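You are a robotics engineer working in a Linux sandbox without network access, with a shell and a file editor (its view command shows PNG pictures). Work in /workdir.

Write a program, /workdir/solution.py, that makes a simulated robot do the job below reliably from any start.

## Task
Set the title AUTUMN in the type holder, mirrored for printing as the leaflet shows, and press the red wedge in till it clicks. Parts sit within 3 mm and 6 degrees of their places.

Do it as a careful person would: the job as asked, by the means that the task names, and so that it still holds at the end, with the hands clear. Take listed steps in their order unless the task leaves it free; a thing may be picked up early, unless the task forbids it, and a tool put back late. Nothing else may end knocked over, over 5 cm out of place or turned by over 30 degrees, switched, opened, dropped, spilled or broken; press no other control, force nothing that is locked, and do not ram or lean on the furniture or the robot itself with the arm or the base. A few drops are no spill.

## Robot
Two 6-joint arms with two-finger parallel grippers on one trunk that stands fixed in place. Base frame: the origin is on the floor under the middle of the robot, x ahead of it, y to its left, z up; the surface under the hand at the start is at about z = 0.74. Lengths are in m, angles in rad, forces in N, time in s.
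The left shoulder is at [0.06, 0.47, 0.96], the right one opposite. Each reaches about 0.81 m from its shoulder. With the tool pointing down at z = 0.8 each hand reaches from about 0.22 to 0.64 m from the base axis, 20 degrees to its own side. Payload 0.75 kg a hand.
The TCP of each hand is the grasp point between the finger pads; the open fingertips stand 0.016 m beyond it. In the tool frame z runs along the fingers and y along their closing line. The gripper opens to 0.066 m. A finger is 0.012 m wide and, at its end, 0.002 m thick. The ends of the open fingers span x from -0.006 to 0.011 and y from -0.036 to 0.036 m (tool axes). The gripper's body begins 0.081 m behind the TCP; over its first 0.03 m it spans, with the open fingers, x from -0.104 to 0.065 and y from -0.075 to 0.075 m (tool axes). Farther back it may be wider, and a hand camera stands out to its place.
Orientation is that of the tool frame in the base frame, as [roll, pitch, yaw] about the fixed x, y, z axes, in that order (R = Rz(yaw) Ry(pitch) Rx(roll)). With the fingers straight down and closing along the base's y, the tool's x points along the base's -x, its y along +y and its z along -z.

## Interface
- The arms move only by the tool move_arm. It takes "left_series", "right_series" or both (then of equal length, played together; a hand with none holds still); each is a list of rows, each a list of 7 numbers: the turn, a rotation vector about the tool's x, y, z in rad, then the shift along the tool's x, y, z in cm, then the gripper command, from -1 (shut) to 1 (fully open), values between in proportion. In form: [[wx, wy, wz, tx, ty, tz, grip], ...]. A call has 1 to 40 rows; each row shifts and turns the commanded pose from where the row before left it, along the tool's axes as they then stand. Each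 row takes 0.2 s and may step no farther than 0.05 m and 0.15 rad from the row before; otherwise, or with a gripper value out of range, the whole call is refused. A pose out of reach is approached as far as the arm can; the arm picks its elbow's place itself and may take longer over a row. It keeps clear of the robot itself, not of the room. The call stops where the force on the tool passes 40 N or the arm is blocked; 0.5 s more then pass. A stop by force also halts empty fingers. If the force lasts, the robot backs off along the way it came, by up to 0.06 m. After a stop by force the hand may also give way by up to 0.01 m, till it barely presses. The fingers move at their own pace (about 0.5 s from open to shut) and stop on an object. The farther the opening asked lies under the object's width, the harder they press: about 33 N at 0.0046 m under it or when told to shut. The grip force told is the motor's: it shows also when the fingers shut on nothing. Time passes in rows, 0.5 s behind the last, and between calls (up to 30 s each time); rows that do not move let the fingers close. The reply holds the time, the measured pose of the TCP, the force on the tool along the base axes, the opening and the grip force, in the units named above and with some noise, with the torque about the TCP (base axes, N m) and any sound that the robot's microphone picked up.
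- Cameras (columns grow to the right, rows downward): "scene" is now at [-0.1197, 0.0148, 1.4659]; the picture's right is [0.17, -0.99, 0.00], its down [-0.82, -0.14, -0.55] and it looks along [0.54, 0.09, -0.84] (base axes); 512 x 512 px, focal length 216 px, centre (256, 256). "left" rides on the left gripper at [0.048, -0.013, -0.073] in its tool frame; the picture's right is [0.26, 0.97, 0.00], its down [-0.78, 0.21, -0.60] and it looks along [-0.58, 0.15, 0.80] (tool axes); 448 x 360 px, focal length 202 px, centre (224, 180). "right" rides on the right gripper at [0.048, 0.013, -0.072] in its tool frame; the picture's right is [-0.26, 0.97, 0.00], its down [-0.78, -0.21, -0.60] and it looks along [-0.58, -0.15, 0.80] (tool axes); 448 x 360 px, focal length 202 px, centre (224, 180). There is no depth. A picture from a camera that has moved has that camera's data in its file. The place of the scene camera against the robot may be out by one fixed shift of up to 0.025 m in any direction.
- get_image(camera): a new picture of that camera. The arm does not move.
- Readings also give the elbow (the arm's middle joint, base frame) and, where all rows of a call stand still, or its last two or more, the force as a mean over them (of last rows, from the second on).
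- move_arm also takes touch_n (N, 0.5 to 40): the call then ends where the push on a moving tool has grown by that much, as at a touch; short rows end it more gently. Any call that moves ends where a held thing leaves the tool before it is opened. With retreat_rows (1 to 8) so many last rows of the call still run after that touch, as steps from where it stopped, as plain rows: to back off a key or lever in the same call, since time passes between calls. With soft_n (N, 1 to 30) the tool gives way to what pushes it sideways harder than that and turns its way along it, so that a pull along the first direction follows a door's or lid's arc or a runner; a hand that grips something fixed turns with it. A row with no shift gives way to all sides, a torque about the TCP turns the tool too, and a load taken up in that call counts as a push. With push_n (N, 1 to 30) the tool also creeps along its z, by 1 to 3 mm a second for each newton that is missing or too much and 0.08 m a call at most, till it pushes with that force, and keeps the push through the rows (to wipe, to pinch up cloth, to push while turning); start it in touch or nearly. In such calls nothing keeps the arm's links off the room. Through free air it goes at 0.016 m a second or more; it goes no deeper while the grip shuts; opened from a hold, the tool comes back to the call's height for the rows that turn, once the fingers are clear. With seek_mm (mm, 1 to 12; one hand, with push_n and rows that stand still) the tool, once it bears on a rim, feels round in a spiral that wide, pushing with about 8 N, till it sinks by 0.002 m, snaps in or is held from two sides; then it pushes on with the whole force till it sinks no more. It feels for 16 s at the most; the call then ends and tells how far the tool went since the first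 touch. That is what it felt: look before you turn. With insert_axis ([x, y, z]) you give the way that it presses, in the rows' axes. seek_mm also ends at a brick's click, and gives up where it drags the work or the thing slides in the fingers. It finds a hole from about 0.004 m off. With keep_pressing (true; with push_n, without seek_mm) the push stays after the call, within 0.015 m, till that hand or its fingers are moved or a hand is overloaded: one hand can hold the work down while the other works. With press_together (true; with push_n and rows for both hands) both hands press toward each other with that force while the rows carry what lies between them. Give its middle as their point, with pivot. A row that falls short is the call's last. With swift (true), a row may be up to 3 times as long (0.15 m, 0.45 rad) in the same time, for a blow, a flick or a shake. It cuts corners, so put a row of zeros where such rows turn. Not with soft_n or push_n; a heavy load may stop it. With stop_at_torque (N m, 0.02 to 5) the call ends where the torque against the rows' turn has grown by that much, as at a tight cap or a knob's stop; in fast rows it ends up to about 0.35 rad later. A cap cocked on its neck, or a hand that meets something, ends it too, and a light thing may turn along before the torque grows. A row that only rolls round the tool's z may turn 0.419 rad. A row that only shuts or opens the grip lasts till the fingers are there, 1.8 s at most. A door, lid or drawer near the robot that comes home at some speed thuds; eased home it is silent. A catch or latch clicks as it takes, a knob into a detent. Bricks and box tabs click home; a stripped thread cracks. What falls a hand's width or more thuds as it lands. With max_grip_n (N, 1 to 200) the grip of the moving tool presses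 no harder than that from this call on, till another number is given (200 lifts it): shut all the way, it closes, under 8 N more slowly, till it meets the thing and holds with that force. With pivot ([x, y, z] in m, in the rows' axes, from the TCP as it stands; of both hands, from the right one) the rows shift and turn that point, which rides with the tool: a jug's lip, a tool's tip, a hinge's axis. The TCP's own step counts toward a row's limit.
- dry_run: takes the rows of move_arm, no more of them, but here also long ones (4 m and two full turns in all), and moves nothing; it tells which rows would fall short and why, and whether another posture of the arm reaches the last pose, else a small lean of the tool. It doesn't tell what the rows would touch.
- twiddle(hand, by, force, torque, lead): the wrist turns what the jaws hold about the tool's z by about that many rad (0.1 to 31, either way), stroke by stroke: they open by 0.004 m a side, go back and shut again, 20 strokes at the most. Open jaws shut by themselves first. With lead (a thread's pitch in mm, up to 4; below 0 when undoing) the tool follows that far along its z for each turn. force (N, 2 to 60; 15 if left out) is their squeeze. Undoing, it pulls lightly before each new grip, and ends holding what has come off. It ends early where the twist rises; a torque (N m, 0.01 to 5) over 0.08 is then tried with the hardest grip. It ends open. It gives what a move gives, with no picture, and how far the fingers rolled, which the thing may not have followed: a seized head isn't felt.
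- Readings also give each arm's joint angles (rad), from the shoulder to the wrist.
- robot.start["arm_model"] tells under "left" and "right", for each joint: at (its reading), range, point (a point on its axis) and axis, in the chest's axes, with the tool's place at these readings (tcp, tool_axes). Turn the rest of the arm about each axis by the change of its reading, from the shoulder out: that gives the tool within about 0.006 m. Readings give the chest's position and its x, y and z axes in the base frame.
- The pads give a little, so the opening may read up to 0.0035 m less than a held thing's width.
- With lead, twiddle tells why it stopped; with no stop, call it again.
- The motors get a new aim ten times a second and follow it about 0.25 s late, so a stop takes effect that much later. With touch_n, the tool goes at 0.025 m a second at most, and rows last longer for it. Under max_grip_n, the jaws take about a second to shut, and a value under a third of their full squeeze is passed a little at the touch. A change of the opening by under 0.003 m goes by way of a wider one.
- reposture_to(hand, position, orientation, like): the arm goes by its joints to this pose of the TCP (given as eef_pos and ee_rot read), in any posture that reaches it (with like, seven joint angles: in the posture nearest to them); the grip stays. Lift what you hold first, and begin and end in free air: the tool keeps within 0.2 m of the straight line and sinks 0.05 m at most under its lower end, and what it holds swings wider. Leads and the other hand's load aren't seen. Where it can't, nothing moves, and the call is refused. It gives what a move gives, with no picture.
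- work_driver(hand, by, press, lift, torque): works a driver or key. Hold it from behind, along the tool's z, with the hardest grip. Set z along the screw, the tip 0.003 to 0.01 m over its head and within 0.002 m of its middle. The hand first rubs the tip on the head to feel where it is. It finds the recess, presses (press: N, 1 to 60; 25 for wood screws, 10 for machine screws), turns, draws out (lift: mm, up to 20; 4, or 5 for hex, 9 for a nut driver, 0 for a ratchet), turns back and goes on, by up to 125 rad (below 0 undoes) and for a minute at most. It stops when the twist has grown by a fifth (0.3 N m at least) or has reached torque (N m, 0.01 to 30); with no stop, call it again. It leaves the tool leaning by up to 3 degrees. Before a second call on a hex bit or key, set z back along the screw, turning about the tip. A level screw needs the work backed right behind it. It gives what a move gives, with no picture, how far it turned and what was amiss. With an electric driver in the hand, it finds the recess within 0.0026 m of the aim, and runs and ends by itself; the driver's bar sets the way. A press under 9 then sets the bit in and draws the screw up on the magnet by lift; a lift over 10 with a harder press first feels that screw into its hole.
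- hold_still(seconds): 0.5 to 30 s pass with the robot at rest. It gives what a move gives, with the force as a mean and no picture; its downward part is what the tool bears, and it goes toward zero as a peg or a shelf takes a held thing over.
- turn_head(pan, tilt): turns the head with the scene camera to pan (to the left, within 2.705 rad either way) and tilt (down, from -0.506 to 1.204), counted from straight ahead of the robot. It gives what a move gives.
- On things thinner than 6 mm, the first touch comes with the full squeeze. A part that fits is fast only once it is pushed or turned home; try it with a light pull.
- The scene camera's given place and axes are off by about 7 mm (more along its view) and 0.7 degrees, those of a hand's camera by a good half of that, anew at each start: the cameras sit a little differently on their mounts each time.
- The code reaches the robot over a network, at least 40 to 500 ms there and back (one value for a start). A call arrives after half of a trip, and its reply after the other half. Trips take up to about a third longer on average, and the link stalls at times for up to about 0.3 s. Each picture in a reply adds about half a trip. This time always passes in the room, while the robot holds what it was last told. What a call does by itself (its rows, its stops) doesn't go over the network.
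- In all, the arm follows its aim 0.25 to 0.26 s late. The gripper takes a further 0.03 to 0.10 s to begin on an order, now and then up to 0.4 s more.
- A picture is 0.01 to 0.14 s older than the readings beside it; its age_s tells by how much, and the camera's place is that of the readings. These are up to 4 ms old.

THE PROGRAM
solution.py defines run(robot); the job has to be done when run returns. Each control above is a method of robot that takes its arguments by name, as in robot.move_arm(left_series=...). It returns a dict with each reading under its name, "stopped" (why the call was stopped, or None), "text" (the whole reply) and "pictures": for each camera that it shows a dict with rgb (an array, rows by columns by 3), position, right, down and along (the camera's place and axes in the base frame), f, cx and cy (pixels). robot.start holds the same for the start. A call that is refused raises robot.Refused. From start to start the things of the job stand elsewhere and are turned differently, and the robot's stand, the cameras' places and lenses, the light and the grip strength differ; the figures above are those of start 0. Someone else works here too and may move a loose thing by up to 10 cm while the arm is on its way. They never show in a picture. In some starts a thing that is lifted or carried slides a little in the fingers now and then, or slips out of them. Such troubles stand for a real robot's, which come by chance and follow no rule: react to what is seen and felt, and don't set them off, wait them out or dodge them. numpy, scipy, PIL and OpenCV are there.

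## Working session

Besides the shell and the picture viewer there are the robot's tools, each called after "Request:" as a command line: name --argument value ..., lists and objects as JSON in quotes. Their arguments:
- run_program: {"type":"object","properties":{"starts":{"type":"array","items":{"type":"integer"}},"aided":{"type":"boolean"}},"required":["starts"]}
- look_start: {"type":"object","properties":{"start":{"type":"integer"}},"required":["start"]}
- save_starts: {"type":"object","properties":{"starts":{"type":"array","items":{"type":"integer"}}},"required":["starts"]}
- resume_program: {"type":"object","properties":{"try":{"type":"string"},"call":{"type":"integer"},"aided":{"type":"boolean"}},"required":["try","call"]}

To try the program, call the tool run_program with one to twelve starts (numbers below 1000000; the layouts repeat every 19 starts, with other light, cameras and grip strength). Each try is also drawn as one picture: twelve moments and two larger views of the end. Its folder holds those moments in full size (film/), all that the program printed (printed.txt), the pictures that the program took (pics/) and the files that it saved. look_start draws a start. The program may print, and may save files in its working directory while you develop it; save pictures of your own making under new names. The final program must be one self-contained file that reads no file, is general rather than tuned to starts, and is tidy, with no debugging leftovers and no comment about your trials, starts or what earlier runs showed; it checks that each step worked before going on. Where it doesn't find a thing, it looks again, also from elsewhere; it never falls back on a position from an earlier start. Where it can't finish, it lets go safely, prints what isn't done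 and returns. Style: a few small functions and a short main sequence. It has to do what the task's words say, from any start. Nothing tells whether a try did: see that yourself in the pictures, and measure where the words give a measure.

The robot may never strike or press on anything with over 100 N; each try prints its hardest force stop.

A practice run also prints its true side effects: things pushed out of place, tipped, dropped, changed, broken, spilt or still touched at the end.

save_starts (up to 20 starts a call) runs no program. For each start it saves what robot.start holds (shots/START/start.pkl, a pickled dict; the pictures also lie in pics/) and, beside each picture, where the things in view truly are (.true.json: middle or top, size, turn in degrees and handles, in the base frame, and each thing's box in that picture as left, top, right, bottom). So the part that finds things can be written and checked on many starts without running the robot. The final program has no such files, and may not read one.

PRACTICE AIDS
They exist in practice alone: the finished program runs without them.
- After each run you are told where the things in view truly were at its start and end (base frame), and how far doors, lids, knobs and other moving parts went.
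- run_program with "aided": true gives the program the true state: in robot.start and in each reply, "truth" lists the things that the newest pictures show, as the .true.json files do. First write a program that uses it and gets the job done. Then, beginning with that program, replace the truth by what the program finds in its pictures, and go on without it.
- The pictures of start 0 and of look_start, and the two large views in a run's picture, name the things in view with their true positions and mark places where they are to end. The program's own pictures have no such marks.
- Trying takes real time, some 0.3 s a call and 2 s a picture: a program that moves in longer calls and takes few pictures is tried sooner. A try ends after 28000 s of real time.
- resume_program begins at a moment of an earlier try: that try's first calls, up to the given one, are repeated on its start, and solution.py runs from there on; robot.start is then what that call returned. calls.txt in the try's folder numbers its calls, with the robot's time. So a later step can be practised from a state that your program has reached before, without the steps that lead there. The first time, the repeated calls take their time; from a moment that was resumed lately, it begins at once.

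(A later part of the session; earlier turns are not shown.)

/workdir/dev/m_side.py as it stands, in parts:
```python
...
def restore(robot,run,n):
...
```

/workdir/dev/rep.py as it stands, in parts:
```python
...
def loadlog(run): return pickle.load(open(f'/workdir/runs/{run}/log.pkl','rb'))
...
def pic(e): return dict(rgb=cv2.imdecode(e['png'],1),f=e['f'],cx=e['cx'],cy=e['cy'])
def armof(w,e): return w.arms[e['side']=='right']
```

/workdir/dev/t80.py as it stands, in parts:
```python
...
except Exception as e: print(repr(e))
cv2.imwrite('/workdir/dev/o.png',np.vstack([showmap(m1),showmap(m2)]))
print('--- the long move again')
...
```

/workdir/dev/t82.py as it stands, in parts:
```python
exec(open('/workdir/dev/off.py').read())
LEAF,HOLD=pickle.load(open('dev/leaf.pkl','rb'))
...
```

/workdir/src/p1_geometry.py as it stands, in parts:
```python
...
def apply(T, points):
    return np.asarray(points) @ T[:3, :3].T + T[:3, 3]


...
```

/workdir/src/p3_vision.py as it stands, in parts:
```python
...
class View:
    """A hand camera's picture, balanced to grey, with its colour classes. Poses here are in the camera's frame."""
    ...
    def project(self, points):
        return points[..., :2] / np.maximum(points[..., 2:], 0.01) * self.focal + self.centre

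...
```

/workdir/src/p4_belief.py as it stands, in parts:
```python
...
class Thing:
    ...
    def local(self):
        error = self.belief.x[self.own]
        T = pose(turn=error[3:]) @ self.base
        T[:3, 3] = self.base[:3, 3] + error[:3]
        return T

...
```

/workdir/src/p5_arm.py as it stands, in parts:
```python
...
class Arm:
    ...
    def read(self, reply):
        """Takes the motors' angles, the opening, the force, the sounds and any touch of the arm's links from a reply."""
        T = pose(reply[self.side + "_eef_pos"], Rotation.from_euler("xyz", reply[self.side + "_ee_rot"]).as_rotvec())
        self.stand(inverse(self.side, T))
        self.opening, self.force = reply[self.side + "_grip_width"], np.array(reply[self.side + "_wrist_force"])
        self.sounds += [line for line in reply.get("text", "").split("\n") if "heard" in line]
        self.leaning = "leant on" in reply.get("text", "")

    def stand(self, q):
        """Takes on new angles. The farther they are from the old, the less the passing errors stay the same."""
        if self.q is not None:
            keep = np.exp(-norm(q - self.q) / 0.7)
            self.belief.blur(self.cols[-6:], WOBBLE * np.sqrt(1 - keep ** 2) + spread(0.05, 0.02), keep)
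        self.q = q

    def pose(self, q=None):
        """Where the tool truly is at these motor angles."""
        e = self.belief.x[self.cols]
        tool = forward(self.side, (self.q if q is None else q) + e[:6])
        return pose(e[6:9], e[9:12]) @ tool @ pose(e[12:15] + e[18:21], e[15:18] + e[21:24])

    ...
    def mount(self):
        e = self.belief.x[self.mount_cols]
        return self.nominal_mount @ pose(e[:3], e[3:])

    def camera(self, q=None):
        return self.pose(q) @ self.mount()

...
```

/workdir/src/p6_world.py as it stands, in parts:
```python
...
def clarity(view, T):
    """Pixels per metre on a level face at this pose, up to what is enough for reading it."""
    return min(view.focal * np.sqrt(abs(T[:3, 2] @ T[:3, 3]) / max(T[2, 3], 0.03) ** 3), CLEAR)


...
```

```bash
cd /workdir; cat src/p9*.py; cat dev/rep.py
```

```text
# ---------------------------------------------------------------- grips and plans

ROW = [*TITLE, "wedge"]
SLOTS = np.array([STOP - sum(WIDTH[kind] + 0.25 for kind in ROW[:n + 1]) + WIDTH[ROW[n]] / 2 for n in range(len(TITLE))] + [7.5 - STOP]) * MM
TIPS, TIP_HEIGHT = [(-0.003, 0, 0.016), (0.007, 0, 0.016)], 0.0115
LEANS = (0, 10, -10, 20, -20, 25, -25, 30, -30, 35, -35, 40, -40)

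# tool: the tool's pose in the part's frame. width: what the fingers close on.
Grip = namedtuple("Grip", "arm tool opening width")


def grips(world, kind, turns=(0, 180)):
    """The ways to hold a part by its upper half. Narrow parts are held off their middle, clear of their neighbour in the row."""
    for arm, turn, lean, play in itertools.product(world.arms, turns, LEANS, (16, 9)):
        tool, width = pointing((0, 0, 0), turn * DEG, lean * DEG), WIDTH[kind] if turn % 180 else DEPTH
        tool[:3, 3] = -apply(tool, PAD)
        tool[0, 3] -= np.clip(12.5 - WIDTH[kind] / 2, 0, 4) * MM * (turn % 180 == 0)
        tool[2, 3] += TIP_HEIGHT - apply(tool, TIPS)[:, 2].min()
        yield Grip(arm, tool, (width + play) * MM, width * MM)


def stray_grips(world, kind):
    """The ways to hold a part from any side, also over an edge, as is needed to turn it over."""
    middle, size = SHAPES[kind].corners.mean(0), np.ptp(SHAPES[kind].corners, axis=0)
    for arm, turn, lean in itertools.product(world.arms, QUARTER_TURNS, (0, 22, 45, 68)):
        tool = turn @ pitch(lean * DEG)
        tool[:3, 3] = middle - 0.24 * size * tool[:3, 2] - apply(tool, PAD)
        width = abs(size @ tool[:3, 1])
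        yield Grip(arm, tool, width + 0.012, width)


def ease(heights, grip, T, tips=True):
    """Up to 1 where a grip has reach and room to spare with the part at this pose; below 0 where it has none."""
    tool = T @ grip.tool
    reserve = min(grip.arm.reserve(tool), grip.arm.reserve(up(HOVER) @ tool))
    reach = max(reserve / 0.15, reserve + 0.02)    # the very edge of the reach is a last resort
    return reach if reach < 0 else min(reach, clearance(heights, tool, hand_points(grip.opening, tips)) / 0.01, 1)


def merit(world, grip, *eases):
    """Ranks grips by their tightest spot. Better are upright and wide-open ones, a steep view, the hand at work, and untried ones."""
    bonus = -0.5 * (1 + grip.tool[2, 2]) + 10 * (grip.opening - grip.width) + min(grip.tool[2, 0] + 0.17, 0) + 0.05 * (grip.arm is world.active)
    return min(eases) * np.exp(bonus) * 0.7 ** sum(np.abs(tool - grip.tool).max() < 0.2 for tool in grip.arm.tried)


def slot_pose(world, x, z=FLOOR * MM, y=0):
    return world.holder.pose() @ pose((x, y, z))


def setting_ease(world, heights, grip, index):
    """The ease of a grip at a slot; less where the fingers lean over the row."""
    fitting = abs(grip.tool[1, 1]) > 0.9 and apply(grip.tool, TIPS)[:, 2].min() > TIP_HEIGHT - 0.001
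    return fitting * ease(heights, grip, slot_pose(world, SLOTS[index]), False) * (1 + 0.6 * min(grip.tool[0, 2], 0))


def setting_grips(world, index):
    """The grips with which a part can go into its slot, each with its ease there."""
    heights = world.heights()
    eases = [(setting_ease(world, heights, grip, index), grip) for grip in grips(world, ROW[index])]
    if max(value for value, _ in eases) <= 0:
        raise Setback(f"no hand reaches the place of the {ROW[index]}")
    return [(value, grip) for value, grip in eases if value > 0]


def free_spots(world, heights):
    """Places to put a part down, apart from each other; those first that both hands reach."""
    spots, chosen = grid(np.arange(0.26, 0.52, 0.015), np.arange(-0.25, 0.25, 0.015), [TABLE]), []
    room = at(cv2.distanceTransform((heights == 0).astype(np.uint8), cv2.DIST_L2, 3), spots)
    free = at(world.table.roomy & world.table.extent, spots) & (room > 28)
    for n in np.argsort(norm(spots[:, :2] - (0.35, 0), axis=1) - 3 * MM * np.minimum(room, 48)):
        if free[n] and all(norm(spots[n] - spot) > 0.025 for spot in chosen):
            chosen.append(spots[n])
    return chosen[:20]


def relays(world, part, face, taking, onward):
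    """Plans (merit, taking grip, pose) to lay a part on a free spot on one of its faces, where an onward grip can take it."""
    heights, lying = world.heights(but=part), up(-apply(face, part.shape.corners)[:, 2].min()) @ face
    taking, onward = (sorted(((value, grip) for value, grip in ways if value > 0 and (face @ grip.tool)[2, 2] < -0.6),
                             key=lambda way: -merit(world, way[1], way[0]))[:6] for ways in (taking, onward))
    for spot, turn in itertools.product(free_spots(world, heights) if taking else [], np.arange(0, 360, 30) * DEG):
        T = pose(spot) @ yaw(turn) @ lying
        after = max([merit(world, grip, value, ease(heights, grip, T)) for value, grip in onward] + [0.001])
        effort = norm(gap(part.pose(), T) * (0.5, 0.5, 0.5, 0.01, 0.01, 0.01))
        for value, grip in taking:
            yield merit(world, grip, value, ease(heights, grip, T)) * after * np.exp(-effort), grip, T


def plan_relay(world, part, taking, setting):
    """The best way to stand a part where a setting grip can take it, or else to lay it where it can be stood up."""
    plans = [plan for plan in relays(world, part, FACES[0], taking, setting) if plan[0] > 0]
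    if not plans:
        righting = [(1, grip) for grip in stray_grips(world, part.kind) if grip.tool[2, 2] < -0.6]
        plans = [plan for face in FACES[1:] for plan in relays(world, part, face, taking, righting) if plan[0] > 0]
    return max(plans, key=lambda plan: plan[0], default=(0, None, None))


def plan(world, kind, setting):
    """Chooses a part and a grip: one that can set it, or else one that can bring it to a better spot. Strays come first."""
    parts, plans = [part for part in world.loose(kind) if part.is_stray()] or world.loose(kind), []
    for part in parts:
        heights = world.heights(but=part)
        for flip in (np.eye(4), yaw(np.pi))[:1 + (kind == "wedge")]:
            plans += [(merit(world, grip, value, ease(heights, grip, part.pose() @ flip)), part, flip, grip) for value, grip in setting]
    if max(plan[0] for plan in plans) < 0.5 * max(merit(world, grip, value) for value, grip in setting):
        for part in parts:
            heights, ways = world.heights(but=part), stray_grips(world, kind) if part.is_stray() else grips(world, kind, (0, 90, 180, 270))
            value, grip, _ = plan_relay(world, part, [(ease(heights, grip, part.pose()), grip) for grip in ways], setting)
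            plans.append((value / 2, part, np.eye(4), grip))
    value, part, flip, grip = max(plans, key=lambda plan: plan[0])
    if value <= 0:
        raise Setback(f"no hand can take the {kind}")
    part.base = part.base @ flip
    return part, grip


# ---------------------------------------------------------------- handling

ROUGH = spread(1.2, 1.5)


def pick(world, part, grip):
    """Looks at a part from just over it and again between the fingers, then takes it, unless it has proved to lie otherwise."""
    arm, kind, world.last_place = grip.arm, part.kind, part.pose()[:3, 3]
    arm.tried.append(grip.tool)
    travel(world, arm, up(HOVER) @ part.pose() @ grip.tool, grip.opening)
    for height in (HOVER, 0):
        expected = part.pose()
        world.look(arm)
        if part not in world.parts or height and not part.seen:
            raise Setback(f"the {kind} isn't where it was")
        if (part.kind != kind or np.any(np.abs(gap(expected, part.pose())) > spread(10, 15))
                or height and ease(world.heights(but=part), grip, part.pose()) < 0):
            return lift(arm, HOVER - height)
        if height:
            arm.settle(up(0.02) @ part.pose(), inv(grip.tool), spread(2.5, 3))
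        arm.settle(part.pose(), inv(grip.tool), ROUGH * (1.5 if height else 1))
    if np.any(np.abs(gap(part.pose(), arm.pose() @ inv(grip.tool))) > spread(5, 6)):
        raise Setback(f"the fingers don't get round the {kind}")
    arm.set_opening(0)
    if abs(arm.opening + 0.0015 - grip.width) > 0.004:
        arm.set_opening(grip.opening)
        raise Setback(f"the fingers didn't close on the {kind}")
    part.grip, part.steady, part.taken_from = grip, not part.is_stray(), part.pose()
    hold(arm, part, inv(arm.pose()) @ part.pose())


def watch(world, part, slide=1.0):
    """Measures how the held part sits in the fingers: it is steady if it shows there, neither turned nor slid aside."""
    world.belief.blur(part.own, IN_HAND * (1, 0.2, 1, 0.2, 1, 0.2) * slide)
    world.look(part.parent)
    part.steady = part.seen and np.all(np.abs(gap(inv(part.grip.tool), part.local())) < spread((5, 5, 9), 15))


def carry(world, part, T):
    travel(world, part.parent, T @ inv(part.local()))
    watch(world, part)


def release(part, opening):
    """Opens the fingers and lifts them off the part."""
    arm = part.parent
    part.put(part.pose(), spread(1, 1))
    arm.set_opening(opening)
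    lift(arm)


def put_down(world, part, setting=()):
    """Puts the held part on a free spot, from where one of the setting grips can take it; failing that, back where it was.
    If it wasn't held steadily, it has to be found anew."""
    arm, grip, steady = part.parent, part.grip._replace(tool=inv(part.local())), part.steady
    value, _, spot = plan_relay(world, part, [(1, grip)], setting)
    spot = spot if value else part.taken_from
    carry(world, part, up(HOVER + 0.004) @ spot)
    if value and ease(world.heights(), grip, spot) < 0:
        return
    level = part.local() @ inv(spot) @ pose(spot[:3, 3])
    arm.settle(up(0.007) @ pose(spot[:3, 3]), level, spread(3, 1.5))
    arm.settle(pose(spot[:3, 3]), level, spread((3, 3, 1), (1.5, 1.5, 3)), 3)
    release(part, grip.opening)
    part.put(spot, LYING)
    if not steady:
        world.lose(part)


def check_entry(world, part):
    """Measures the held part against the holder, which has to show in this picture or the one before."""
    shown = world.holder_shows()
    world.belief.blur(world.holder.own, spread((0.3, 0.3, 0), (0, 0, 0.2)))
    watch(world, part, 0.3)
    if not part.steady or not (shown or world.holder_shows()):
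        raise Setback(f"the {part.kind} and the holder don't both show where they should")


def enter(world, part, x):
    """Lowers the held part between the rails, the last bit by the shoulder alone, so that no other joint's backlash leads it astray.
    Where it catches, eases off and tries again, a step away from the nearer rail and at times a little back from the row."""
    arm, aside, fine = part.parent, 0, spread((0.8 if part.kind == "wedge" else 1.5, 0.4, 1.2), (1, 1.5, 0.6))
    arm.settle(slot_pose(world, x, 0.042), part.local(), spread(2, 2))
    check_entry(world, part)
    for back, step in np.array([(0, 0.8), (0.3, 0.6), (0, 0.9), (0.8, 1.2), (0, 1.5), (-0.7, 1.5), (0.8, 0)]) * MM:
        arm.settle(slot_pose(world, x - back, (RAIL_TOP + 4) * MM, aside), part.local(), fine * 1.5)
        check_entry(world, part)
        arm.settle(slot_pose(world, x - back, (RAIL_TOP + 2) * MM, aside), part.local(), fine)
        sag = arm.sag
        arm.settle(slot_pose(world, x, (RAIL_TOP - 4) * MM), part.local(), spread((20, 20, 1.5), 20), 4, movers=[SHOULDER])
        check_entry(world, part)
        _, y, z = gap(world.holder.pose(), part.pose())[:3]
        if z < (RAIL_TOP - 2) * MM:
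            return sag
        arm.relax(sag)
        aside -= step * np.sign(y)
    raise Setback(f"the {part.kind} doesn't go between the rails")


def row_end(world):
    """Where the row ends along the holder."""
    return min([STOP * MM] + [part.local()[0, 3] - WIDTH[part.kind] * MM / 2 for part in world.row()])


def set_part(world, part, index):
    """Brings the held part over the holder; from there puts it in clear of the row, slides it up to it and lets go."""
    arm, half, is_block = part.parent, WIDTH[part.kind] * MM / 2, part.kind != "wedge"
    x = max(row_end(world) - half - 0.007, SLOTS[-1] - 0.8 * MM)
    if norm(gap(slot_pose(world, x, 0.053), part.pose())[:3]) > 0.018:
        return carry(world, part, slot_pose(world, x, 0.053))
    sag = enter(world, part, x)
    x = SLOTS[index]
    arm.settle(slot_pose(world, x, (FLOOR + 2 - is_block) * MM), part.local(), spread((0.7, 1.2, 1.5), 1.5), 5)
    arm.relax(sag)
    x = gap(world.holder.pose(), part.pose())[0]
    release(part, 0.04)
    part.put(pose((x, 0, FLOOR * MM)), spread(1, 1), world.holder)
    world.row_checked = False


def poke(world, start, end):
    """Moves the shut fingertips by steps from one point (x, z) of the holder to another, till it clicks or the force grows."""
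    heights, way = world.heights(), np.subtract(end, start) / norm(np.subtract(end, start))
    ways = [grip._replace(tool=up(-TIP_HEIGHT) @ grip.tool, opening=0) for grip in grips(world, "wedge", (90, 270))]
    grip = max(ways, key=lambda grip: merit(world, grip, ease(heights, grip, slot_pose(world, *end), False)))
    arm, tip, latched = grip.arm, inv(grip.tool), world.latched()
    arm.tried.append(grip.tool)
    travel(world, arm, slot_pose(world, start[0], 0.06) @ grip.tool, 0.04)
    world.look(arm)
    if not world.holder_shows():
        raise Setback("the holder doesn't show where it should")
    arm.set_opening(0)
    arm.settle(slot_pose(world, start[0], 0.045), tip, ROUGH)
    arm.settle(slot_pose(world, *start), tip, ROUGH)
    sag = arm.sag
    for _ in range(16):
        left = (end - gap(world.holder.pose(), arm.pose() @ tip)[[0, 2]]) @ way
        if left > 0.5 * MM and arm.force[2] < 25 and world.latched() == latched:
            arm.settle(slot_pose(world, *(end - way * max(left - 0.003, 0))), tip, spread((0.4, 2, 0.4), 2), 1, 25)
    arm.relax(sag)
    lift(arm)
    world.row_checked = False


def press_down(world, part):
    """Presses on a block's face, or on the wedge till it clicks. If that has been in vain, the last part is to come out again."""
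    part.presses += 1
    if part.presses > 3 and part is world.row()[-1]:
        return part.put(part.pose(), spread(3, 4))
    x, top = (SLOTS[-1] - MM, WEDGE_HIGH - 4) if part.kind == "wedge" else (part.local()[0, 3], TYPE_HIGH)
    poke(world, (x, 0.045), (x, (FLOOR + top - 1) * MM))


def look_at_row(world):
    """Measures the row from above, from up to three places. Gives the parts that don't show."""
    unseen = world.row()
    world.belief.blur(world.holder.own, spread((1.5, 1.5, 0), (0, 0, 0.7)))
    for vary in range(3):
        for part in unseen:
            if part.kind == "wedge":
                part.put(pose((SLOTS[-1], 0, FLOOR * MM)), spread((1, 0.7, 1.5), 2), world.holder)
            else:
                part.put(part.local(), spread((2, 0.7, 1), 2) * (1 + vary), world.holder)
        if unseen and look_at(world, np.mean([part.pose()[:3, 3] for part in unseen], axis=0), vary):
            unseen = [part for part in unseen if not part.seen]
    return unseen


def check_row(world):
    """Presses down what stands proud or doesn't show, and pushes up what has stayed behind."""
    unseen, row = look_at_row(world), world.row()
    for part in row[:len(TITLE) if world.latched() else None]:
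        miss = gap(pose((0, 0, (FLOOR + (part.kind == "wedge")) * MM)), part.local())
        if part in unseen or miss[2] > 2.5 * MM or norm(miss[3:]) > 7 * DEG:
            return press_down(world, part)
    if 0 < len(row) <= len(TITLE):
        home = SLOTS[len(row) - 1] - WIDTH[row[-1].kind] * MM / 2
        if row_end(world) < home - 0.003:
            return poke(world, (row_end(world) - 0.01, 0.031), (home - 0.004, 0.031))
    world.row_checked = True


# ---------------------------------------------------------------- the job

def advance(world):
    """Does the next thing: checks the row, presses the wedge, or finds, takes, moves or sets the part for the first empty slot."""
    index, held = len(world.row()), world.held()
    if not held and not world.row_checked:
        return check_row(world)
    if index == len(ROW):
        return press_down(world, world.row()[-1])
    kind = ROW[index]
    if not held and len(world.loose(kind)) < ROW[index:].count(kind):
        return search(world, kind)
    setting = setting_grips(world, index)
    if not held:
        return pick(world, *plan(world, kind, setting))
    if held[0].steady and setting_ease(world, world.heights(), held[0].grip, index) > 0.4 * max(value for value, _ in setting):
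        return set_part(world, held[0], index)
    put_down(world, held[0], setting)


def recover(world):
    """Lifts the hand. A part that has left the fingers is forgotten, and one that is loose in them is put down."""
    world.row_checked = False
    for part in world.held():
        if part.parent.opening < part.grip.width - 0.006:
            world.lose(part)
    lift(world.active)
    for part in world.held():
        if not part.steady:
            put_down(world, part)


def is_done(world):
    return len(world.row()) == len(ROW) and world.latched() and world.row_checked


def work(world):
    """Goes on till the job is done or has long been stuck. After a setback it looks over the whole table anew."""
    furthest, stuck, fresh = 0, 0, False
    while not is_done(world) and stuck < 70:
        try:
            if not fresh:
                if world.setbacks:
                    recover(world)
                survey(world)
                for part in world.held():
                    part.steady = False
            fresh = True
            advance(world)
        except TROUBLES as trouble:
            print(f"Setback: {trouble}.")
            fresh, world.setbacks, stuck = False, world.setbacks + 1, stuck + 4
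        stuck += 1
        if len(world.row()) > furthest:
            furthest, stuck = len(world.row()), 0
            for arm in world.arms:
                arm.tried.clear()


def withdraw(world):
    """Puts down what is still held and takes the hands clear."""
    for _ in range(4):
        with contextlib.suppress(*TROUBLES):
            for part in world.held():
                put_down(world, part)
            if not world.held():
                park(world, world.active)
                return


def report(world):
    missing = ROW[len(world.row()):]
    if is_done(world):
        print(f"{TITLE} is set and the wedge has clicked in.")
    elif missing:
        print(f"Not done: still to be set: {', '.join(missing)}; the wedge isn't pressed in.")
    else:
        print("Not done: " + ("the row doesn't show as seated." if world.latched() else "the wedge hasn't clicked in."))


def run(robot):
    world = World(robot)
    work(world)
    withdraw(world)
    report(world)
# replay of new-format logs
exec(open('/workdir/dev/lib.py').read())
import json
def loadlog(run): return pickle.load(open(f'/workdir/runs/{run}/log.pkl','rb'))
START={'left_eef_pos':[0.27,0.1,1.07],'left_ee_rot':[3.129,0,3.138],'left_grip_width':0.066,'right_eef_pos':[0.27,-0.1,1.07],'right_ee_rot':[3.129,0,3.138],'right_grip_width':0.066,'left_wrist_force':[0,0,0],'right_wrist_force':[0,0,0]}
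def restore(b,L=None):
    s=pickle.loads(b); w=World(FakeRobot(START)); w.belief.x,w.belief.P=s['x'].copy(),s['P'].copy()
    for a,d in zip(w.arms,s['arms']): vars(a).update(d)
    ts=[]; w.active=s.get('active') and w.arms[s['active']=='right']
    for d in s['things']:
        t=Thing.__new__(Thing); vars(t).update(d); t.belief=w.belief; ts.append(t)
        if t.kind=='holder': w.holder=t
        else: w.parts.append(t)
    for t in ts:
        if getattr(t,'grip',None): t.grip=Grip(w.arms[t.grip[0]=='right'],*t.grip[1:])
        t.parent={None:None,'holder':w.holder,'left':w.arms[0],'right':w.arms[1]}[t.parent]
    if L is not None and 'table' in L: vars(w.table).update({k:v.astype(np.float32 if k=='leaflet' else np.uint8) for k,v in L['table'].items()})
    return w
def pic(e): return dict(rgb=cv2.imdecode(e['png'],1),f=e['f'],cx=e['cx'],cy=e['cy'])
def armof(w,e): return w.arms[e['side']=='right']
```

```bash
cd /workdir; grep -v "follow ask\|settle" runs/039_start681285/trace.txt | cut -c1-220 | head -170; grep -n "'N'\| N " runs/039_start681285/trace.txt | head
```

```text
> survey call 0 
fingers left call 9 [-0.7 1.8 -2.9 0.2 -0.0 0.1] measured
fingers right call 18 [-2.1 -2.6 5.7 0.0 -0.1 0.0] measured
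  look 0 call 3 l 0.7s U+0.86/68 W+0.96/66 N+1.00/28 U+1.00/34 A+0.91/77 wedge+0.96/33 holder+0.82/54 jump [0.5 -0.8 -0.6 -0.1 0.1 -0.0]
  look 1 call 5 l 0.6s U+0.96/64 W+0.96/93 N+0.95/86 U+0.94/26 V+0.91/31 A+0.92/77 wedge+0.96/33 holder+0.82/95 jump [-0.0 0.8 -0.6 -0.2 0.0 0.0]
  look 2 call 7 l 2.5s U+1.00/76 V+0.92/48 A+0.94/77 wedge+0.93/33 holder+0.86/188 jump [-0.0 -0.7 -0.1 0.0 0.1 0.2]
  look 3 call 9 l 1.1s U+0.97/76 W+1.00/81 N+0.88/85 U+0.89/62 V+0.95/48 A+0.71/42 wedge+0.95/33 holder+0.74/157 jump [-0.7 -0.4 0.1 0.2 0.1 -0.1]
  look 4 call 12 r 0.9s U-0.96/64 W+0.98/85 N+0.98/86 U+0.81/64 M+0.98/98 V+0.95/30 T+0.98/64 holder+0.88/88 jump [0.3 -0.4 -0.4 0.1 0.0 -0.1]
  look 5 call 14 r 1.4s W+0.98/93 N+0.97/78 U+1.00/61 M+0.98/98 V+0.95/62 A-1.00/15 T-1.00/12 holder+0.89/131 jump [0.0 -0.6 0.7 0.1 -0.0 -0.1]
  look 6 call 16 r 1.0s N+1.00/46 M+0.97/98 T+0.98/72 holder+0.98/242 jump [-0.0 1.5 0.4 0.1 0.0 -0.1]
  look 7 call 18 r 0.4s U+1.00/27 W+1.00/83 N+1.00/86 U+1.00/76 M+0.98/98 V+0.94/62 A+0.91/73 wedge+1.00/33 T+1.00/27 holder+0.82/128 jump [-0.2 0.7 -0.9 -0.2 -0.1 0.3]
> plan call 18  A 
> pick call 18  A left lean 0 open 46
  look 8 call 21 l 3.2s W+0.93/93 N+0.81/79 U+0.86/73 M+0.79/23 V+0.98/62 A+0.95/77 wedge+0.92/35 holder+0.89/32 jump [6.1 -0.5 4.8 -0.6 0.4 0.3]
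  look 9 call 24 l 1.2s W+0.87/93 N+0.81/79 U+0.84/73 M-0.57/28 V+0.97/62 A+0.89/77 wedge+0.92/35 holder+0.69/29 jump [-0.1 -0.2 0.8 -0.1 -0.0 0.0]
> put_down call 27  A 
> carry call 27  A [0.38  0.035 0.776]
  look 10 call 29 l 0.8s N-1.00/12 V+0.86/59 A+0.89/72 jump [-1.0 -0.5 0.4 0.1 -0.1 -0.1]
> plan call 35  A 
> pick call 35  A right lean -10 open 46
  look 11 call 38 r 1.2s W+0.95/93 V+1.00/59 A+0.86/77 wedge-1.00/9 holder+0.91/64 jump [1.9 1.8 2.6 -0.1 -0.1 0.1]
  look 12 call 42 r 0.1s W+0.86/91 V+0.83/55 A+0.85/77 holder+0.91/58 jump [0.6 0.4 0.9 0.0 -0.0 -0.0]
> set_part call 45  A 
> carry call 45  A [ 0.524 -0.094  0.793]
  look 13 call 47 r 0.7s W-1.00/15 A+0.95/66 holder+0.82/179 jump [2.6 -0.8 2.3 0.5 0.5 -0.0] | held in holder [66.7 2.7 54.4 -0.0 -0.3 -0.9] in hand [0.4 0.1 -0.4 -0.4 -0.1 0.5]
> set_part call 47  A 
  look 14 call 49 r 0.3s W-1.00/9 A+0.84/73 holder+0.88/191 jump [0.1 -0.0 0.4 0.2 -0.0 0.0] | held in holder [65.0 0.2 40.0 -0.2 0.0 -0.3] in hand [0.5 0.1 -0.5 -0.4 0.3 0.6]
  look 15 call 52 r 0.3s A+0.85/73 holder+0.75/202 jump [0.3 0.2 0.7 0.1 -0.0 -0.1] | held in holder [64.2 -0.2 25.0 0.1 0.3 0.0] in hand [0.5 0.1 -0.6 -0.5 0.2 0.6]
  look 16 call 55 r 0.3s A+0.84/69 holder+0.73/206 jump [0.1 -0.1 0.6 0.0 -0.0 -0.0] | held in holder [66.5 -0.6 17.8 -0.4 -0.3 -0.1] in hand [0.7 0.1 -0.8 -0.5 0.4 0.6]
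> check_row call 59 
> look_at call 59   
  look 17 call 61 r 0.5s U+1.00/23 W+0.95/93 N-1.00/9 M+0.96/28 V+0.97/62 A+0.88/65 holder+0.90/157 jump [1.6 -0.1 1.4 -0.3 -0.5 0.0]
  row True A[71.4 0.1 15.2 -1.2 0.1 0.0]
> plan call 61  U 
> pick call 61  U right lean -20 open 46
  look 18 call 63 r 1.0s U-0.94/76 W-1.00/14 N+0.94/67 U+0.94/76 M+0.98/80 A+0.79/36 T+0.94/51 holder+0.77/190 jump [1.9 0.6 1.1 -0.2 0.0 -0.1]
  look 19 call 69 r 0.5s N+0.88/71 U+0.92/76 M-1.00/11 A+0.78/35 holder+0.88/160 jump [0.6 0.4 0.6 -0.1 -0.0 -0.1]
> set_part call 70  U 
> carry call 70  U [ 0.526 -0.071  0.793]
  look 20 call 73 r 0.8s U+0.85/66 V-1.00/11 A+0.76/61 holder+0.83/107 jump [1.1 -0.6 1.6 0.2 0.2 -0.1] | held in holder [40.9 3.1 50.2 -0.1 -1.3 -1.0] in hand [-0.1 0.2 -0.2 -0.4 0.8 0.0]
> set_part call 73  U 
  look 21 call 75 r 0.2s U+0.87/66 A+0.77/60 holder+0.88/118 jump [0.1 -0.0 0.3 0.0 -0.0 -0.0] | held in holder [39.7 -0.7 42.1 -0.5 -0.8 0.1] in hand [-0.1 0.2 -0.2 -0.4 0.8 0.1]
  look 22 call 79 r 0.2s U+0.85/63 A+0.77/61 holder+0.91/131 jump [-0.0 -0.1 0.1 0.1 0.0 -0.0] | held in holder [39.6 -0.3 27.6 -0.7 -1.0 0.1] in hand [-0.1 0.2 -0.3 -0.4 0.6 0.1]
  look 23 call 83 r 0.4s U+0.81/54 A+0.64/61 holder+0.75/139 jump [0.1 0.0 0.1 0.1 0.0 -0.0] | held in holder [40.2 -0.5 18.3 -0.8 -1.5 0.1] in hand [-0.1 0.2 -0.3 -0.4 0.8 0.0]
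> check_row call 91 
> look_at call 91   
  look 24 call 93 r 1.4s U+1.00/46 W+0.98/93 U+1.00/65 M-1.00/14 V+0.97/62 A+0.85/65 holder+0.91/160 jump [0.5 -0.3 0.7 -0.3 -0.4 0.1]
  row True A[70.9 0.1 14.4 -1.3 1.0 -0.1] U[45.4 0.2 14.8 -0.6 0.7 -0.0]
> plan call 93  T 
> pick call 93  T right lean 25 open 46
  look 25 call 96 r 1.4s M+0.97/98 T+1.00/60 jump [-3.6 0.3 0.2 -0.2 -0.3 -0.2]
  look 26 call 99 r 0.4s M+1.00/23 T+0.96/60 jump [-0.3 0.2 0.4 -0.0 0.0 -0.0]
> set_part call 102  T 
> carry call 102  T [ 0.528 -0.047  0.793]
  look 27 call 104 r 0.6s W+0.99/93 U+1.00/50 V+1.00/62 A+0.81/64 T+0.96/65 holder+0.95/148 jump [-0.3 0.5 1.1 0.1 -0.2 0.2] | held in holder [16.6 5.6 57.8 0.7 0.5 -0.5] in hand [-0.0 -0.0 -0.5 -0.1 0.4 -0.2]
> set_part call 104  T 
  look 28 call 107 r 0.3s W+1.00/85 U+0.90/57 V+1.00/62 A+0.85/60 T+0.88/63 holder+0.91/118 jump [-0.0 0.3 0.6 0.1 0.0 0.0] | held in holder [15.5 0.9 42.4 0.0 0.3 0.2] in hand [0.0 0.0 -0.5 -0.2 0.6 -0.2]
  look 29 call 110 r 0.2s W+0.98/47 U+0.88/58 V+1.00/51 A+0.69/59 T+0.87/58 holder+0.82/99 jump [-0.0 0.1 0.2 0.0 0.0 0.0] | held in holder [16.2 -0.6 26.8 -0.5 0.1 -0.0] in hand [0.1 0.1 -0.7 -0.2 0.6 -0.3]
  look 30 call 116 r 0.2s W+0.95/30 U+0.92/59 V+1.00/36 A+0.82/59 T+0.91/57 holder+0.83/94 jump [0.2 -0.1 0.2 0.0 0.0 0.0] | held in holder [16.9 -0.4 20.1 -0.5 -0.0 -0.1] in hand [0.2 0.1 -0.7 -0.3 0.6 -0.3]
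> check_row call 121 
> look_at call 121   
  look 31 call 123 r 1.2s W-1.00/20 N+0.95/51 U+0.97/62 M-1.00/8 A+0.72/65 T+1.00/52 holder+0.88/77 jump [-0.5 0.2 0.1 0.0 -0.1 -0.1]
  row True A[71.0 0.7 14.3 0.1 0.7 -0.3] U[46.2 0.6 14.6 -0.2 0.4 0.1] T[24.7 -0.0 14.7 -0.3 -0.4 -0.1]
> plan call 123  U 
> pick call 123  U left lean 0 open 46
  look 32 call 126 l 1.2s U+0.94/76 W+1.00/31 N+0.90/79 U+0.84/39 M+0.78/76 V+0.90/62 A+0.77/50 wedge+1.00/35 T+0.80/38 holder+0.79/102 jump [1.5 -0.2 2.3 -0.1 0.0 0.1]
  look 33 call 129 l 0.5s U+0.91/76 W-1.00/8 N+0.88/75 U+0.86/18 M+0.76/32 V+0.89/62 wedge+0.81/35 T+0.74/51 holder+0.77/106 jump [-0.0 0.2 0.1 0.1 -0.1 0.1]
> put_down call 130  U 
> carry call 130  U [0.38  0.095 0.776]
  look 34 call 132 l 0.7s U+0.91/73 W+0.96/77 N+0.91/86 M+0.69/84 V-1.00/8 wedge-1.00/9 holder+0.70/56 jump [0.0 -0.2 0.1 0.1 -0.0 0.0]
> plan call 136  U 
> pick call 136  U right lean 35 open 46
  look 35 call 140 r 0.2s U+0.97/64 W+0.83/35 jump [0.7 -0.9 1.4 -0.1 0.2 0.2]
  look 36 call 145 r 0.2s U+0.84/64 W-0.70/11 V-1.00/8 jump [-0.1 -0.1 0.4 -0.0 0.0 0.0]
> set_part call 147  U 
> carry call 147  U [ 0.531 -0.026  0.793]
  look 37 call 149 r 0.4s U+0.96/70 W+1.00/71 U+0.91/62 V+1.00/62 A+0.84/58 T+0.97/54 holder+0.91/171 jump [-0.4 0.6 0.7 0.2 0.1 -0.2] | held in holder [0.6 3.1 52.6 -0.4 -5.7 0.2] in hand [-0.5 -0.1 -2.1 -0.0 -5.3 -0.0]
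> set_part call 149  U 
  look 38 call 152 r 0.7s U+0.96/70 W+0.98/64 U+0.93/62 V+1.00/62 A+0.75/58 T+0.85/64 holder+0.90/155 jump [-0.2 0.2 0.5 0.1 0.1 0.0] | held in holder [-4.2 0.1 40.2 -1.0 -0.4 0.4] in hand [-0.5 -0.1 -2.2 0.0 -5.3 -0.1]
  look 39 call 155 r 0.4s U+0.98/70 W+0.98/46 U+0.97/62 V+1.00/62 A+0.63/55 T+0.83/66 holder+0.91/142 jump [0.0 0.1 0.2 0.0 -0.0 0.1] | held in holder [-4.8 -0.1 27.1 -0.9 0.2 0.4] in hand [-0.5 -0.1 -2.2 0.1 -5.2 -0.1]
  look 40 call 158 r 0.6s U+0.96/70 W+1.00/25 U+0.79/60 V+1.00/62 A+0.81/44 T+0.76/65 holder+0.92/121 jump [-0.1 0.3 0.2 -0.0 -0.0 0.1] | held in holder [-3.3 -0.5 20.5 -0.7 0.1 0.2] in hand [-0.5 -0.1 -2.2 0.2 -5.2 -0.1
> check_row call 163 
> look_at call 163   
  look 41 call 165 r 1.4s U+1.00/26 W+1.00/37 N+1.00/40 U+1.00/61 A+0.82/59 T+0.93/55 holder+0.83/93 jump [-0.5 -0.0 0.2 0.0 -0.3 -0.2]
  row True A[70.9 0.7 14.4 -0.1 0.8 -0.6] U[46.4 0.7 14.6 -0.1 -0.1 0.2] T[25.3 -0.0 14.8 -0.4 -2.0 -0.0] U[0.9 -0.0 15.1 0.0 -0.6 0.8]
> plan call 165  M 
> pick call 165  M right lean 35 open 46
  look 42 call 167 r 1.5s N+0.92/58 M+0.98/86 holder+0.78/32 jump [0.0 -0.4 0.1 -0.1 -0.0 0.1]
  look 43 call 170 r 0.4s N+0.61/48 M+0.98/86 jump [-0.1 -0.3 0.3 -0.0 -0.0 0.0]
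> set_part call 173  M 
> carry call 173  M [0.534 0.002 0.793]
  look 44 call 176 r 0.4s U+0.98/65 U+0.97/60 M+0.98/86 V+1.00/62 A+0.75/58 T+0.89/55 holder+0.92/124 jump [-0.4 0.5 0.7 0.0 0.2 0.1] | held in holder [-35.5 -0.6 55.0 -0.0 0.6 0.1] in hand [0.7 -0.0 -0.4 0.0 0.3 0.1]
> set_part call 176  M 
  look 45 call 179 r 0.2s U+0.93/70 W-1.00/9 U+0.91/61 M+1.00/86 V+1.00/62 A+0.84/52 T+0.86/54 holder+0.94/119 jump [-0.1 0.4 0.2 0.0 0.0 0.1] | held in holder [-33.5 2.0 43.1 -0.0 -0.2 -0.2] in hand [0.7 -0.0 -0.4 0.0 0
  look 46 call 181 r 0.2s U+0.95/70 W-1.00/14 U+0.89/62 M+1.00/86 V+1.00/62 A+1.00/15 T+0.86/54 holder+0.91/117 jump [0.1 0.0 0.2 0.0 -0.0 0.1] | held in holder [-34.0 0.2 27.9 -0.6 0.0 0.2] in hand [0.8 -0.1 -0.4 0.1 0.
  look 47 call 189 r 0.2s U+0.90/70 W-0.94/20 U+0.91/62 M+0.97/86 V+1.00/62 A-1.00/8 T+0.86/54 holder+0.92/117 jump [0.1 0.1 0.3 0.0 -0.0 0.0] | held in holder [-30.2 -0.2 18.9 -1.4 -0.9 0.2] in hand [0.8 -0.1 -0.4 0.2 0
> check_row call 193 
> look_at call 193   
  look 48 call 195 r 0.7s U+1.00/59 W+1.00/33 U+1.00/56 M+1.00/17 A+0.75/59 T+1.00/51 holder+0.88/93 jump [-0.5 0.3 0.2 -0.0 -0.1 -0.1]
  row True A[70.8 0.8 14.7 0.4 0.4 -0.8] U[45.8 0.9 14.8 0.3 1.0 0.1] T[25.3 0.2 14.5 -0.1 -1.8 -0.1] U[1.9 0.2 15.2 0.1 -0.6 0.1] M[-25.1 0.1 15.0 -0.1 -0.1 -0.1]
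> plan call 195  N 
> pick call 195  N right lean 0 open 43
  look 49 call 197 r 0.7s N+0.85/86 holder-1.00/11 jump [0.1 -0.4 0.2 0.1 -0.0 0.0]
> plan call 198  N 
> pick call 198  N right lean 0 open 46
  look 50 call 200 r 0.6s U+0.95/41 W-1.00/16 N+0.80/86 U+0.94/43 M+0.85/72 A+0.74/37 T+0.89/40 holder+0.92/123 jump [-0.1 -0.2 0.0 0.0 0.2 -0.0]
  look 51 call 203 r 0.4s U+0.83/50 N+0.83/86 U+0.73/50 M+0.84/72 A+0.69/35 T+0.80/49 holder+0.93/118 jump [0.0 0.2 0.2 -0.1 0.1 -0.0]
> put_down call 204  N 
> carry call 204  N [ 0.395 -0.115  0.776]
  look 52 call 206 r 0.5s N+0.83/50 jump [-0.0 -0.0 0.0 0.0 -0.0 -0.0]
> plan call 210  N 
> pick call 210  N left lean 40 open 46
  look 53 call 214 l 0.8s N+0.77/76 holder-1.00/19 jump [-1.4 -0.1 1.2 0.1 -0.2 0.0]
  look 54 call 217 l 0.4s N+0.82/80 jump [-0.5 -0.1 0.4 0.0 -0.1 0.0]
> set_part call 218  N 
> carry call 218  N [0.536 0.03  0.793]
  look 55 call 221 l 0.5s U+0.89/61 W+0.96/93 N+0.81/80 U+1.00/32 M+0.83/68 V-1.00/20 wedge-1.00/7 T+0.87/46 holder+0.87/96 jump [0.7 -2.1 1.8 0.2 -0.2 -0.1] | held in holder [-61.4 0.7 47.2 -0.9 1.3 0.7] in hand [0.3 0.
> set_part call 221  N 
  look 56 call 227 l 0.3s U+0.85/62 W+0.97/93 N+0.81/80 U+1.00/28 M+0.85/70 V+0.93/33 T+0.87/46 holder+0.82/103 jump [-0.1 -0.6 0.3 -0.1 -0.1 -0.0] | held in holder [-61.1 0.8 43.0 0.0 0.3 -0.3] in hand [0.4 0.0 -1.2 0.4
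  look 57 call 231 l 0.7s U+0.83/60 W+0.96/59 N+0.81/80 M+0.96/83 V+0.94/42 T+1.00/33 holder+0.83/86 jump [-0.1 -0.5 0.7 -0.0 -0.1 0.0] | held in holder [-60.0 0.7 25.8 -0.6 0.6 -0.1] in hand [0.3 0.0 -1.4 0.5 -1.1 -0.2]
  look 58 call 239 l 0.3s U+0.86/60 W+0.87/37 N+0.84/80 M+0.96/88 V+0.98/50 T+1.00/13 holder+0.90/78 jump [-0.4 -0.3 0.4 -0.0 -0.0 -0.1] | held in holder [-62.6 -0.1 19.0 -1.1 -3.3 0.5] in hand [1.2 0.1 -0.5 0.4 2.8 -0.3
> check_row call 244 
> look_at call 244   
  look 59 call 247 r 0.7s U+0.97/57 W+0.98/49 U+1.00/64 M+0.92/21 V-1.00/16 A+0.71/70 T+0.96/52 holder+0.84/90 jump [-0.6 0.2 0.9 0.1 -0.1 0.0]
> look_at call 247   
  look 60 call 251 l 0.4s U+0.92/18 W+0.95/67 N+0.73/74 M+0.93/68 V-1.00/9 wedge+0.90/35 holder+0.81/81 jump [1.1 -0.2 0.6 0.2 -0.1 0.2]
  row True A[71.4 0.9 14.5 0.8 -0.4 0.1] U[46.6 0.8 14.4 0.2 -0.1 -0.2] T[24.7 0.2 14.5 0.4 0.4 -0.2] U[2.7 0.0 14.8 0.6 -0.8 -0.1] M[-24.3 -0.1 15.1 -0.1 0.2 -0.2] N[-54.6 -0.3 15.6 -1.0 -0.2 -0.3]
> plan call 251  wedge 
> pick call 251  wedge left lean 40 open 46
  look 61 call 253 l 0.5s V-1.00/11 wedge+0.94/34 jump [-1.9 0.3 -0.2 -0.0 -0.2 -0.1]
  look 62 call 257 l 0.4s wedge+0.89/30 jump [-0.7 -0.1 0.7 -0.0 0.0 0.0]
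> set_part call 258  wedge 
> carry call 258  wedge [0.538 0.047 0.793]
  look 63 call 260 l 1.0s U+0.79/56 W+0.94/93 N+0.65/54 M+0.94/78 V+0.95/59 wedge+1.00/24 T+1.00/21 holder+0.84/107 jump [0.2 -0.9 0.4 0.0 -0.1 0.0] | held in holder [-78.1 -3.6 47.0 -1.3 1.6 -0.2] in hand [0.9 0.0 -1.8 
> set_part call 260  wedge 
  look 64 call 263 l 0.4s U+0.83/55 W+0.95/79 N+0.77/53 M+0.89/79 V+0.98/61 wedge+0.96/28 T+1.00/21 holder+0.86/109 jump [0.1 -0.4 0.2 -0.0 -0.1 0.0] | held in holder [-76.4 0.0 41.0 0.3 -1.9 0.3] in hand [1.2 0.0 -1.3 -
  look 65 call 266 l 0.3s U+0.94/38 W+0.93/37 N+0.77/67 M+0.87/79 V+0.96/62 wedge+0.86/28 holder+0.88/96 jump [-0.1 -0.3 0.2 -0.1 -0.1 -0.0] | held in holder [-77.2 -0.4 27.6 0.3 -1.2 0.1] in hand [1.1 -0.0 -1.7 -0.2 0.6
  look 66 call 275 l 0.3s U+1.00/21 W+1.00/28 N+0.75/71 M+0.87/79 V+0.95/62 wedge+0.81/29 holder+0.82/88 jump [0.0 -0.4 0.0 -0.0 -0.0 -0.0] | held in holder [-78.4 -0.1 20.8 -0.6 -1.3 0.3] in hand [1.1 -0.0 -1.9 -0.2 -0.
> check_row call 279 
> look_at call 279   
  look 67 call 282 r 0.7s U+0.97/57 W+0.98/49 U+0.93/64 M+1.00/47 V+1.00/29 A+0.72/58 T+0.96/52 holder+0.83/103 jump [-0.6 0.3 0.6 0.2 -0.0 0.1]
> look_at call 282   
  look 68 call 286 l 0.4s U+0.90/52 W+0.96/93 N+0.75/75 U+0.81/55 M+0.88/76 V+0.98/62 A-0.79/9 wedge+0.90/35 T+0.82/43 holder+0.89/161 jump [0.6 0.9 0.4 0.3 -0.1 -0.1]
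  row True A[71.4 1.0 14.7 0.8 -0.2 0.1] U[46.8 0.9 14.3 0.4 0.0 -0.0] T[24.9 0.2 14.3 0.1 0.7 -0.1] U[2.6 0.1 14.3 0.2 -0.3 -0.1] M[-24.1 0.2 14.4 0.7 -0.1 -0.3] N[-55.1 -0.2 14.6 -0.6 0.9 0.2] w[-75.8 0.7 15.6 0.2 -1.1
> press_down call 286  wedge
> poke call 286  [-77.2  45. ] [-77.2  29.5]
  look 69 call 288 l 0.5s U+1.00/26 W+0.90/57 N+0.77/41 U+1.00/44 M+0.86/31 V+0.84/62 A+0.81/57 wedge+0.76/24 T+1.00/32 holder+0.83/106 jump [0.5 0.5 0.6 0.2 -0.0 0.1]
!! call 294 ['heard: snap']
> check_row call 296 
> look_at call 296   
  look 70 call 298 l 0.6s U+0.89/55 W+0.96/90 N+0.68/72 U+0.82/61 M+0.96/78 V+0.93/62 A+0.77/57 wedge-1.00/10 T+0.87/42 holder+0.82/150 jump [0.1 0.3 0.6 0.1 -0.0 -0.1]
> look_at call 298   
  look 71 call 301 l 0.6s W-0.82/20 N+0.66/64 M-1.00/5 V+1.00/62 wedge+0.87/22 holder+0.82/84 jump [-0.6 -0.5 0.4 -0.1 -0.2 -0.0]
  row True A[71.5 0.9 14.0 -0.5 -0.5 0.2] U[46.2 0.9 14.3 0.1 0.3 -0.1] T[24.6 0.2 14.1 -0.2 0.3 -0.1] U[1.9 0.2 14.3 0.6 -0.0 0.0] M[-24.5 0.2 14.0 0.3 -0.5 -0.4] N[-56.6 -0.2 14.4 -0.8 3.7 0.2] w[-77.1 0.2 15.3 -0.7 -1
> withdraw call 301 
AUTUMN is set and the wedge has clicked in.
   U [ 0.531 -0.033  0.754] yaw -95.7 clar 1400 in holder [1.9 0.2 14.3 0.6 -0.0 0.0]
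   W [ 0.371 -0.021  0.74 ] yaw -85.7 clar 1400 
   N [0.536 0.026 0.754] yaw -95.5 clar 1400 in holder [-56.6 -0.2 14.4 -0.8 3.7 0.2]
   U [ 0.527 -0.077  0.754] yaw -95.7 clar 1400 in holder [46.2 0.9 14.3 0.1 0.3 -0.1]
   M [ 0.533 -0.006  0.754] yaw -96.0 clar 1051 in holder [-24.5 0.2 14.0 0.3 -0.5 -0.4]
   V [0.427 0.042 0.74 ] yaw -95.0 clar 1400 
   A [ 0.524 -0.102  0.754] yaw -95.5 clar 1400 in holder [71.5 0.9 14.0 -0.5 -0.5 0.2]
   wedge [0.538 0.046 0.755] yaw -95.3 clar 1400 in holder [-77.1 0.2 15.3 -0.7 -1.0 0.4]
   T [ 0.528 -0.055  0.754] yaw -95.7 clar 1400 in holder [24.6 0.2 14.1 -0.2 0.3 -0.1]
   holder [ 0.531 -0.031  0.74 ] yaw -95.7 clar 0 
  left joints [-0.8  0.2  0.2  3.6 -0.6 -1.7] base [-3.7 3.0 7.2 0.0 0.2 -0.0] tool [2.2 -0.7 -1.2 -0.0 0.1 0.0] mount [-0.6 2.3 -3.0 0.5 -0.1 0.1]
  right joints [ 0.3  0.  -0.3 -0.5 -0.   4.3] base [-9.9 -2.7 4.6 0.2 0.4 -0.0] tool [1.5 0.6 -0.2 0.1 0.1 0.1] mount [-2.0 -2.7 5.8 -0.0 -0.1 0.0]
latched True row AUTUMNw done: calls 302 looks 72 real 786s
274:> plan call 195  N 
275:> pick call 195  N right lean 0 open 43
279:> plan call 198  N 
280:> pick call 198  N right lean 0 open 46
289:> put_down call 204  N 
290:> carry call 204  N [ 0.395 -0.115  0.776]
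298:> plan call 210  N 
299:> pick call 210  N left lean 40 open 46
309:> set_part call 218  N 
310:> carry call 218  N [0.536 0.03  0.793]
```

```bash
cd /workdir; cat > dev/t83.py <<'E'
exec(open('/workdir/dev/off.py').read())
L=loadlog('039_start681285'); log=L['log']
tiles=[]
for n in (1,3,4,5,7,8,18,32,34,42,49,50,51,53,55,60):
    e=log[n]; w=restore(log[n+1]['before']); w0=restore(e['before']); arm=armof(w0,e); 
    a=armof(w,e); a.q=arm.q; a.stand(arm.q)
    N=[p for p in w.parts if p.kind=='N'][0]
    v=View(pic(e)); T=inv(a.camera())@N.pose() if not N.parent or N.parent is w.holder else inv(a.mount())@N.local()
    if N.parent is a and not [p for p in w0.parts if p.kind=='N'][0].parent: T=inv(arm.camera())@[p for p in w0.parts if p.kind=='N'][0].pose()
    c=v.project(apply(T,(0,0,0.022))); s=v.focal*0.03/apply(T,(0,0,0.022))[2]
    M=np.float32([[120/s,0,120-c[0]*120/s],[0,120/s,120-c[1]*120/s]])
    im=cv2.warpAffine(pic(e)['rgb'],M,(240,240),flags=cv2.INTER_CUBIC)[...,::-1].copy()
    cv2.putText(im,'%d %s %d'%(n,e['side'][0],clarity(v,T)),(3,14),0,0.5,(0,255,255),1); tiles.append(im)
cv2.imwrite('dev/o.png',np.vstack([np.hstack(tiles[i:i+4]) for i in range(0,16,4)]))
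E
python dev/t83.py; cat src/p4*.py; ls runs | cut -c1-3 | uniq -c | tr '\n' ' '; ls runs/*/log.pkl | cut -c6-8 | uniq -c | tr '\n' ' '; nproc
```

```text
# ---------------------------------------------------------------- what is known

class Belief:
    """A Kalman filter over small errors; each user owns some of its columns."""

    def __init__(self):
        self.x, self.P = np.zeros(0), np.zeros((0, 0))

    def add(self, sigma):
        cols = np.arange(len(sigma)) + len(self.x)
        self.x, self.P = np.pad(self.x, (0, len(sigma))), np.pad(self.P, (0, len(sigma)))
        self.blur(cols, sigma)
        return cols

    def blur(self, cols, sigma, keep=1.0):
        """Keeps that share of these errors and adds new doubt to them."""
        self.x[cols] *= keep
        self.P[cols] *= keep
        self.P[:, cols] *= keep
        self.P[cols, cols] += np.square(sigma)

    def expect(self, predict, cols):
        """A predicted pose, its slope in the errors, and its covariance."""
        T, slope = predict(), np.zeros((6, len(self.x)))
        for col in cols:
            self.x[col] += 1e-3
            slope[:, col] = gap(T, predict()) / 1e-3
            self.x[col] -= 1e-3
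        return T, slope, slope @ self.P @ slope.T

    def absorb(self, predict, cols, fit, sigma, gate=30):
        """Takes in a fitted pose, unless it is too far from the predicted one."""
        T, slope, doubt = self.expect(predict, cols)
        surprise = fit.rows @ gap(T, fit.pose) + fit.misses
        weight = inv(fit.rows @ (doubt + np.diag(sigma ** 2)) @ fit.rows.T + np.eye(6))
        if surprise @ weight @ surprise > gate:
            return False
        link = self.P @ (fit.rows @ slope).T
        self.x += link @ weight @ surprise
        self.P -= link @ weight @ link.T
        self.P = (self.P + self.P.T) / 2
        return True


ON_TABLE = spread((100, 100, 0.1), (0.1, 0.1, 30))


class Thing:
    """The holder or a part. It rides with its parent: an arm, the holder, or nothing."""

    def __init__(self, belief, kind, T):
        self.belief, self.kind, self.own = belief, kind, belief.add(np.zeros(6))
        self.clarity, self.seen, self.presses = 0, False, 0
        self.grip, self.steady, self.taken_from = None, False, None
        self.put(T, ON_TABLE)

    @property
    def shape(self):
        return SHAPES[self.kind]

    @property
    def cols(self):
        return np.r_[self.own, self.parent.cols] if self.parent else self.own

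    def put(self, T, sigma, parent=None):
        self.base, self.parent = T, parent
        self.belief.blur(self.own, sigma, keep=0)

    def local(self):
        error = self.belief.x[self.own]
        T = pose(turn=error[3:]) @ self.base
        T[:3, 3] = self.base[:3, 3] + error[:3]
        return T

    def pose(self):
        return self.parent.pose() @ self.local() if self.parent else self.local()

    def solids(self):
        """The corners of each of its boxes, the letter included."""
        letter = (TYPE_HIGH - BODY) * MM * bool(self.shape.glyph)
        return [apply(self.pose(), grid(x, y, z + (0, letter))) for x, y, z in self.shape.solids]

    def is_stray(self):
        """Whether it lies otherwise than upright on the table."""
        return self.pose()[2, 2] < 0.98 or self.pose()[2, 3] > TABLE + 0.005


      1 002       1 003       1 004       1 006       1 007       4 008       3 009       3 010       1 011       1 012       1 013       1 014       3 015       1 016       6 017       8 018       9 019       3 020       4 021       8 022       8 023       6 024      10 025      10 026       1 027      10 028       6 029       6 030       1 031       6 032      12 033      12 034      12 035      12 036       1 037       1 038      12 039       1 003       1 004       1 006       1 007       4 008       3 009       3 010       1 011       1 012       1 013       1 014       3 015       1 016       6 017       8 018       9 019       3 020       4 021       8 022       8 023       6 024      10 025       1 027      10 028       6 029       6 030       1 031       6 032      12 033      12 034       1 038      12 039 2
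```

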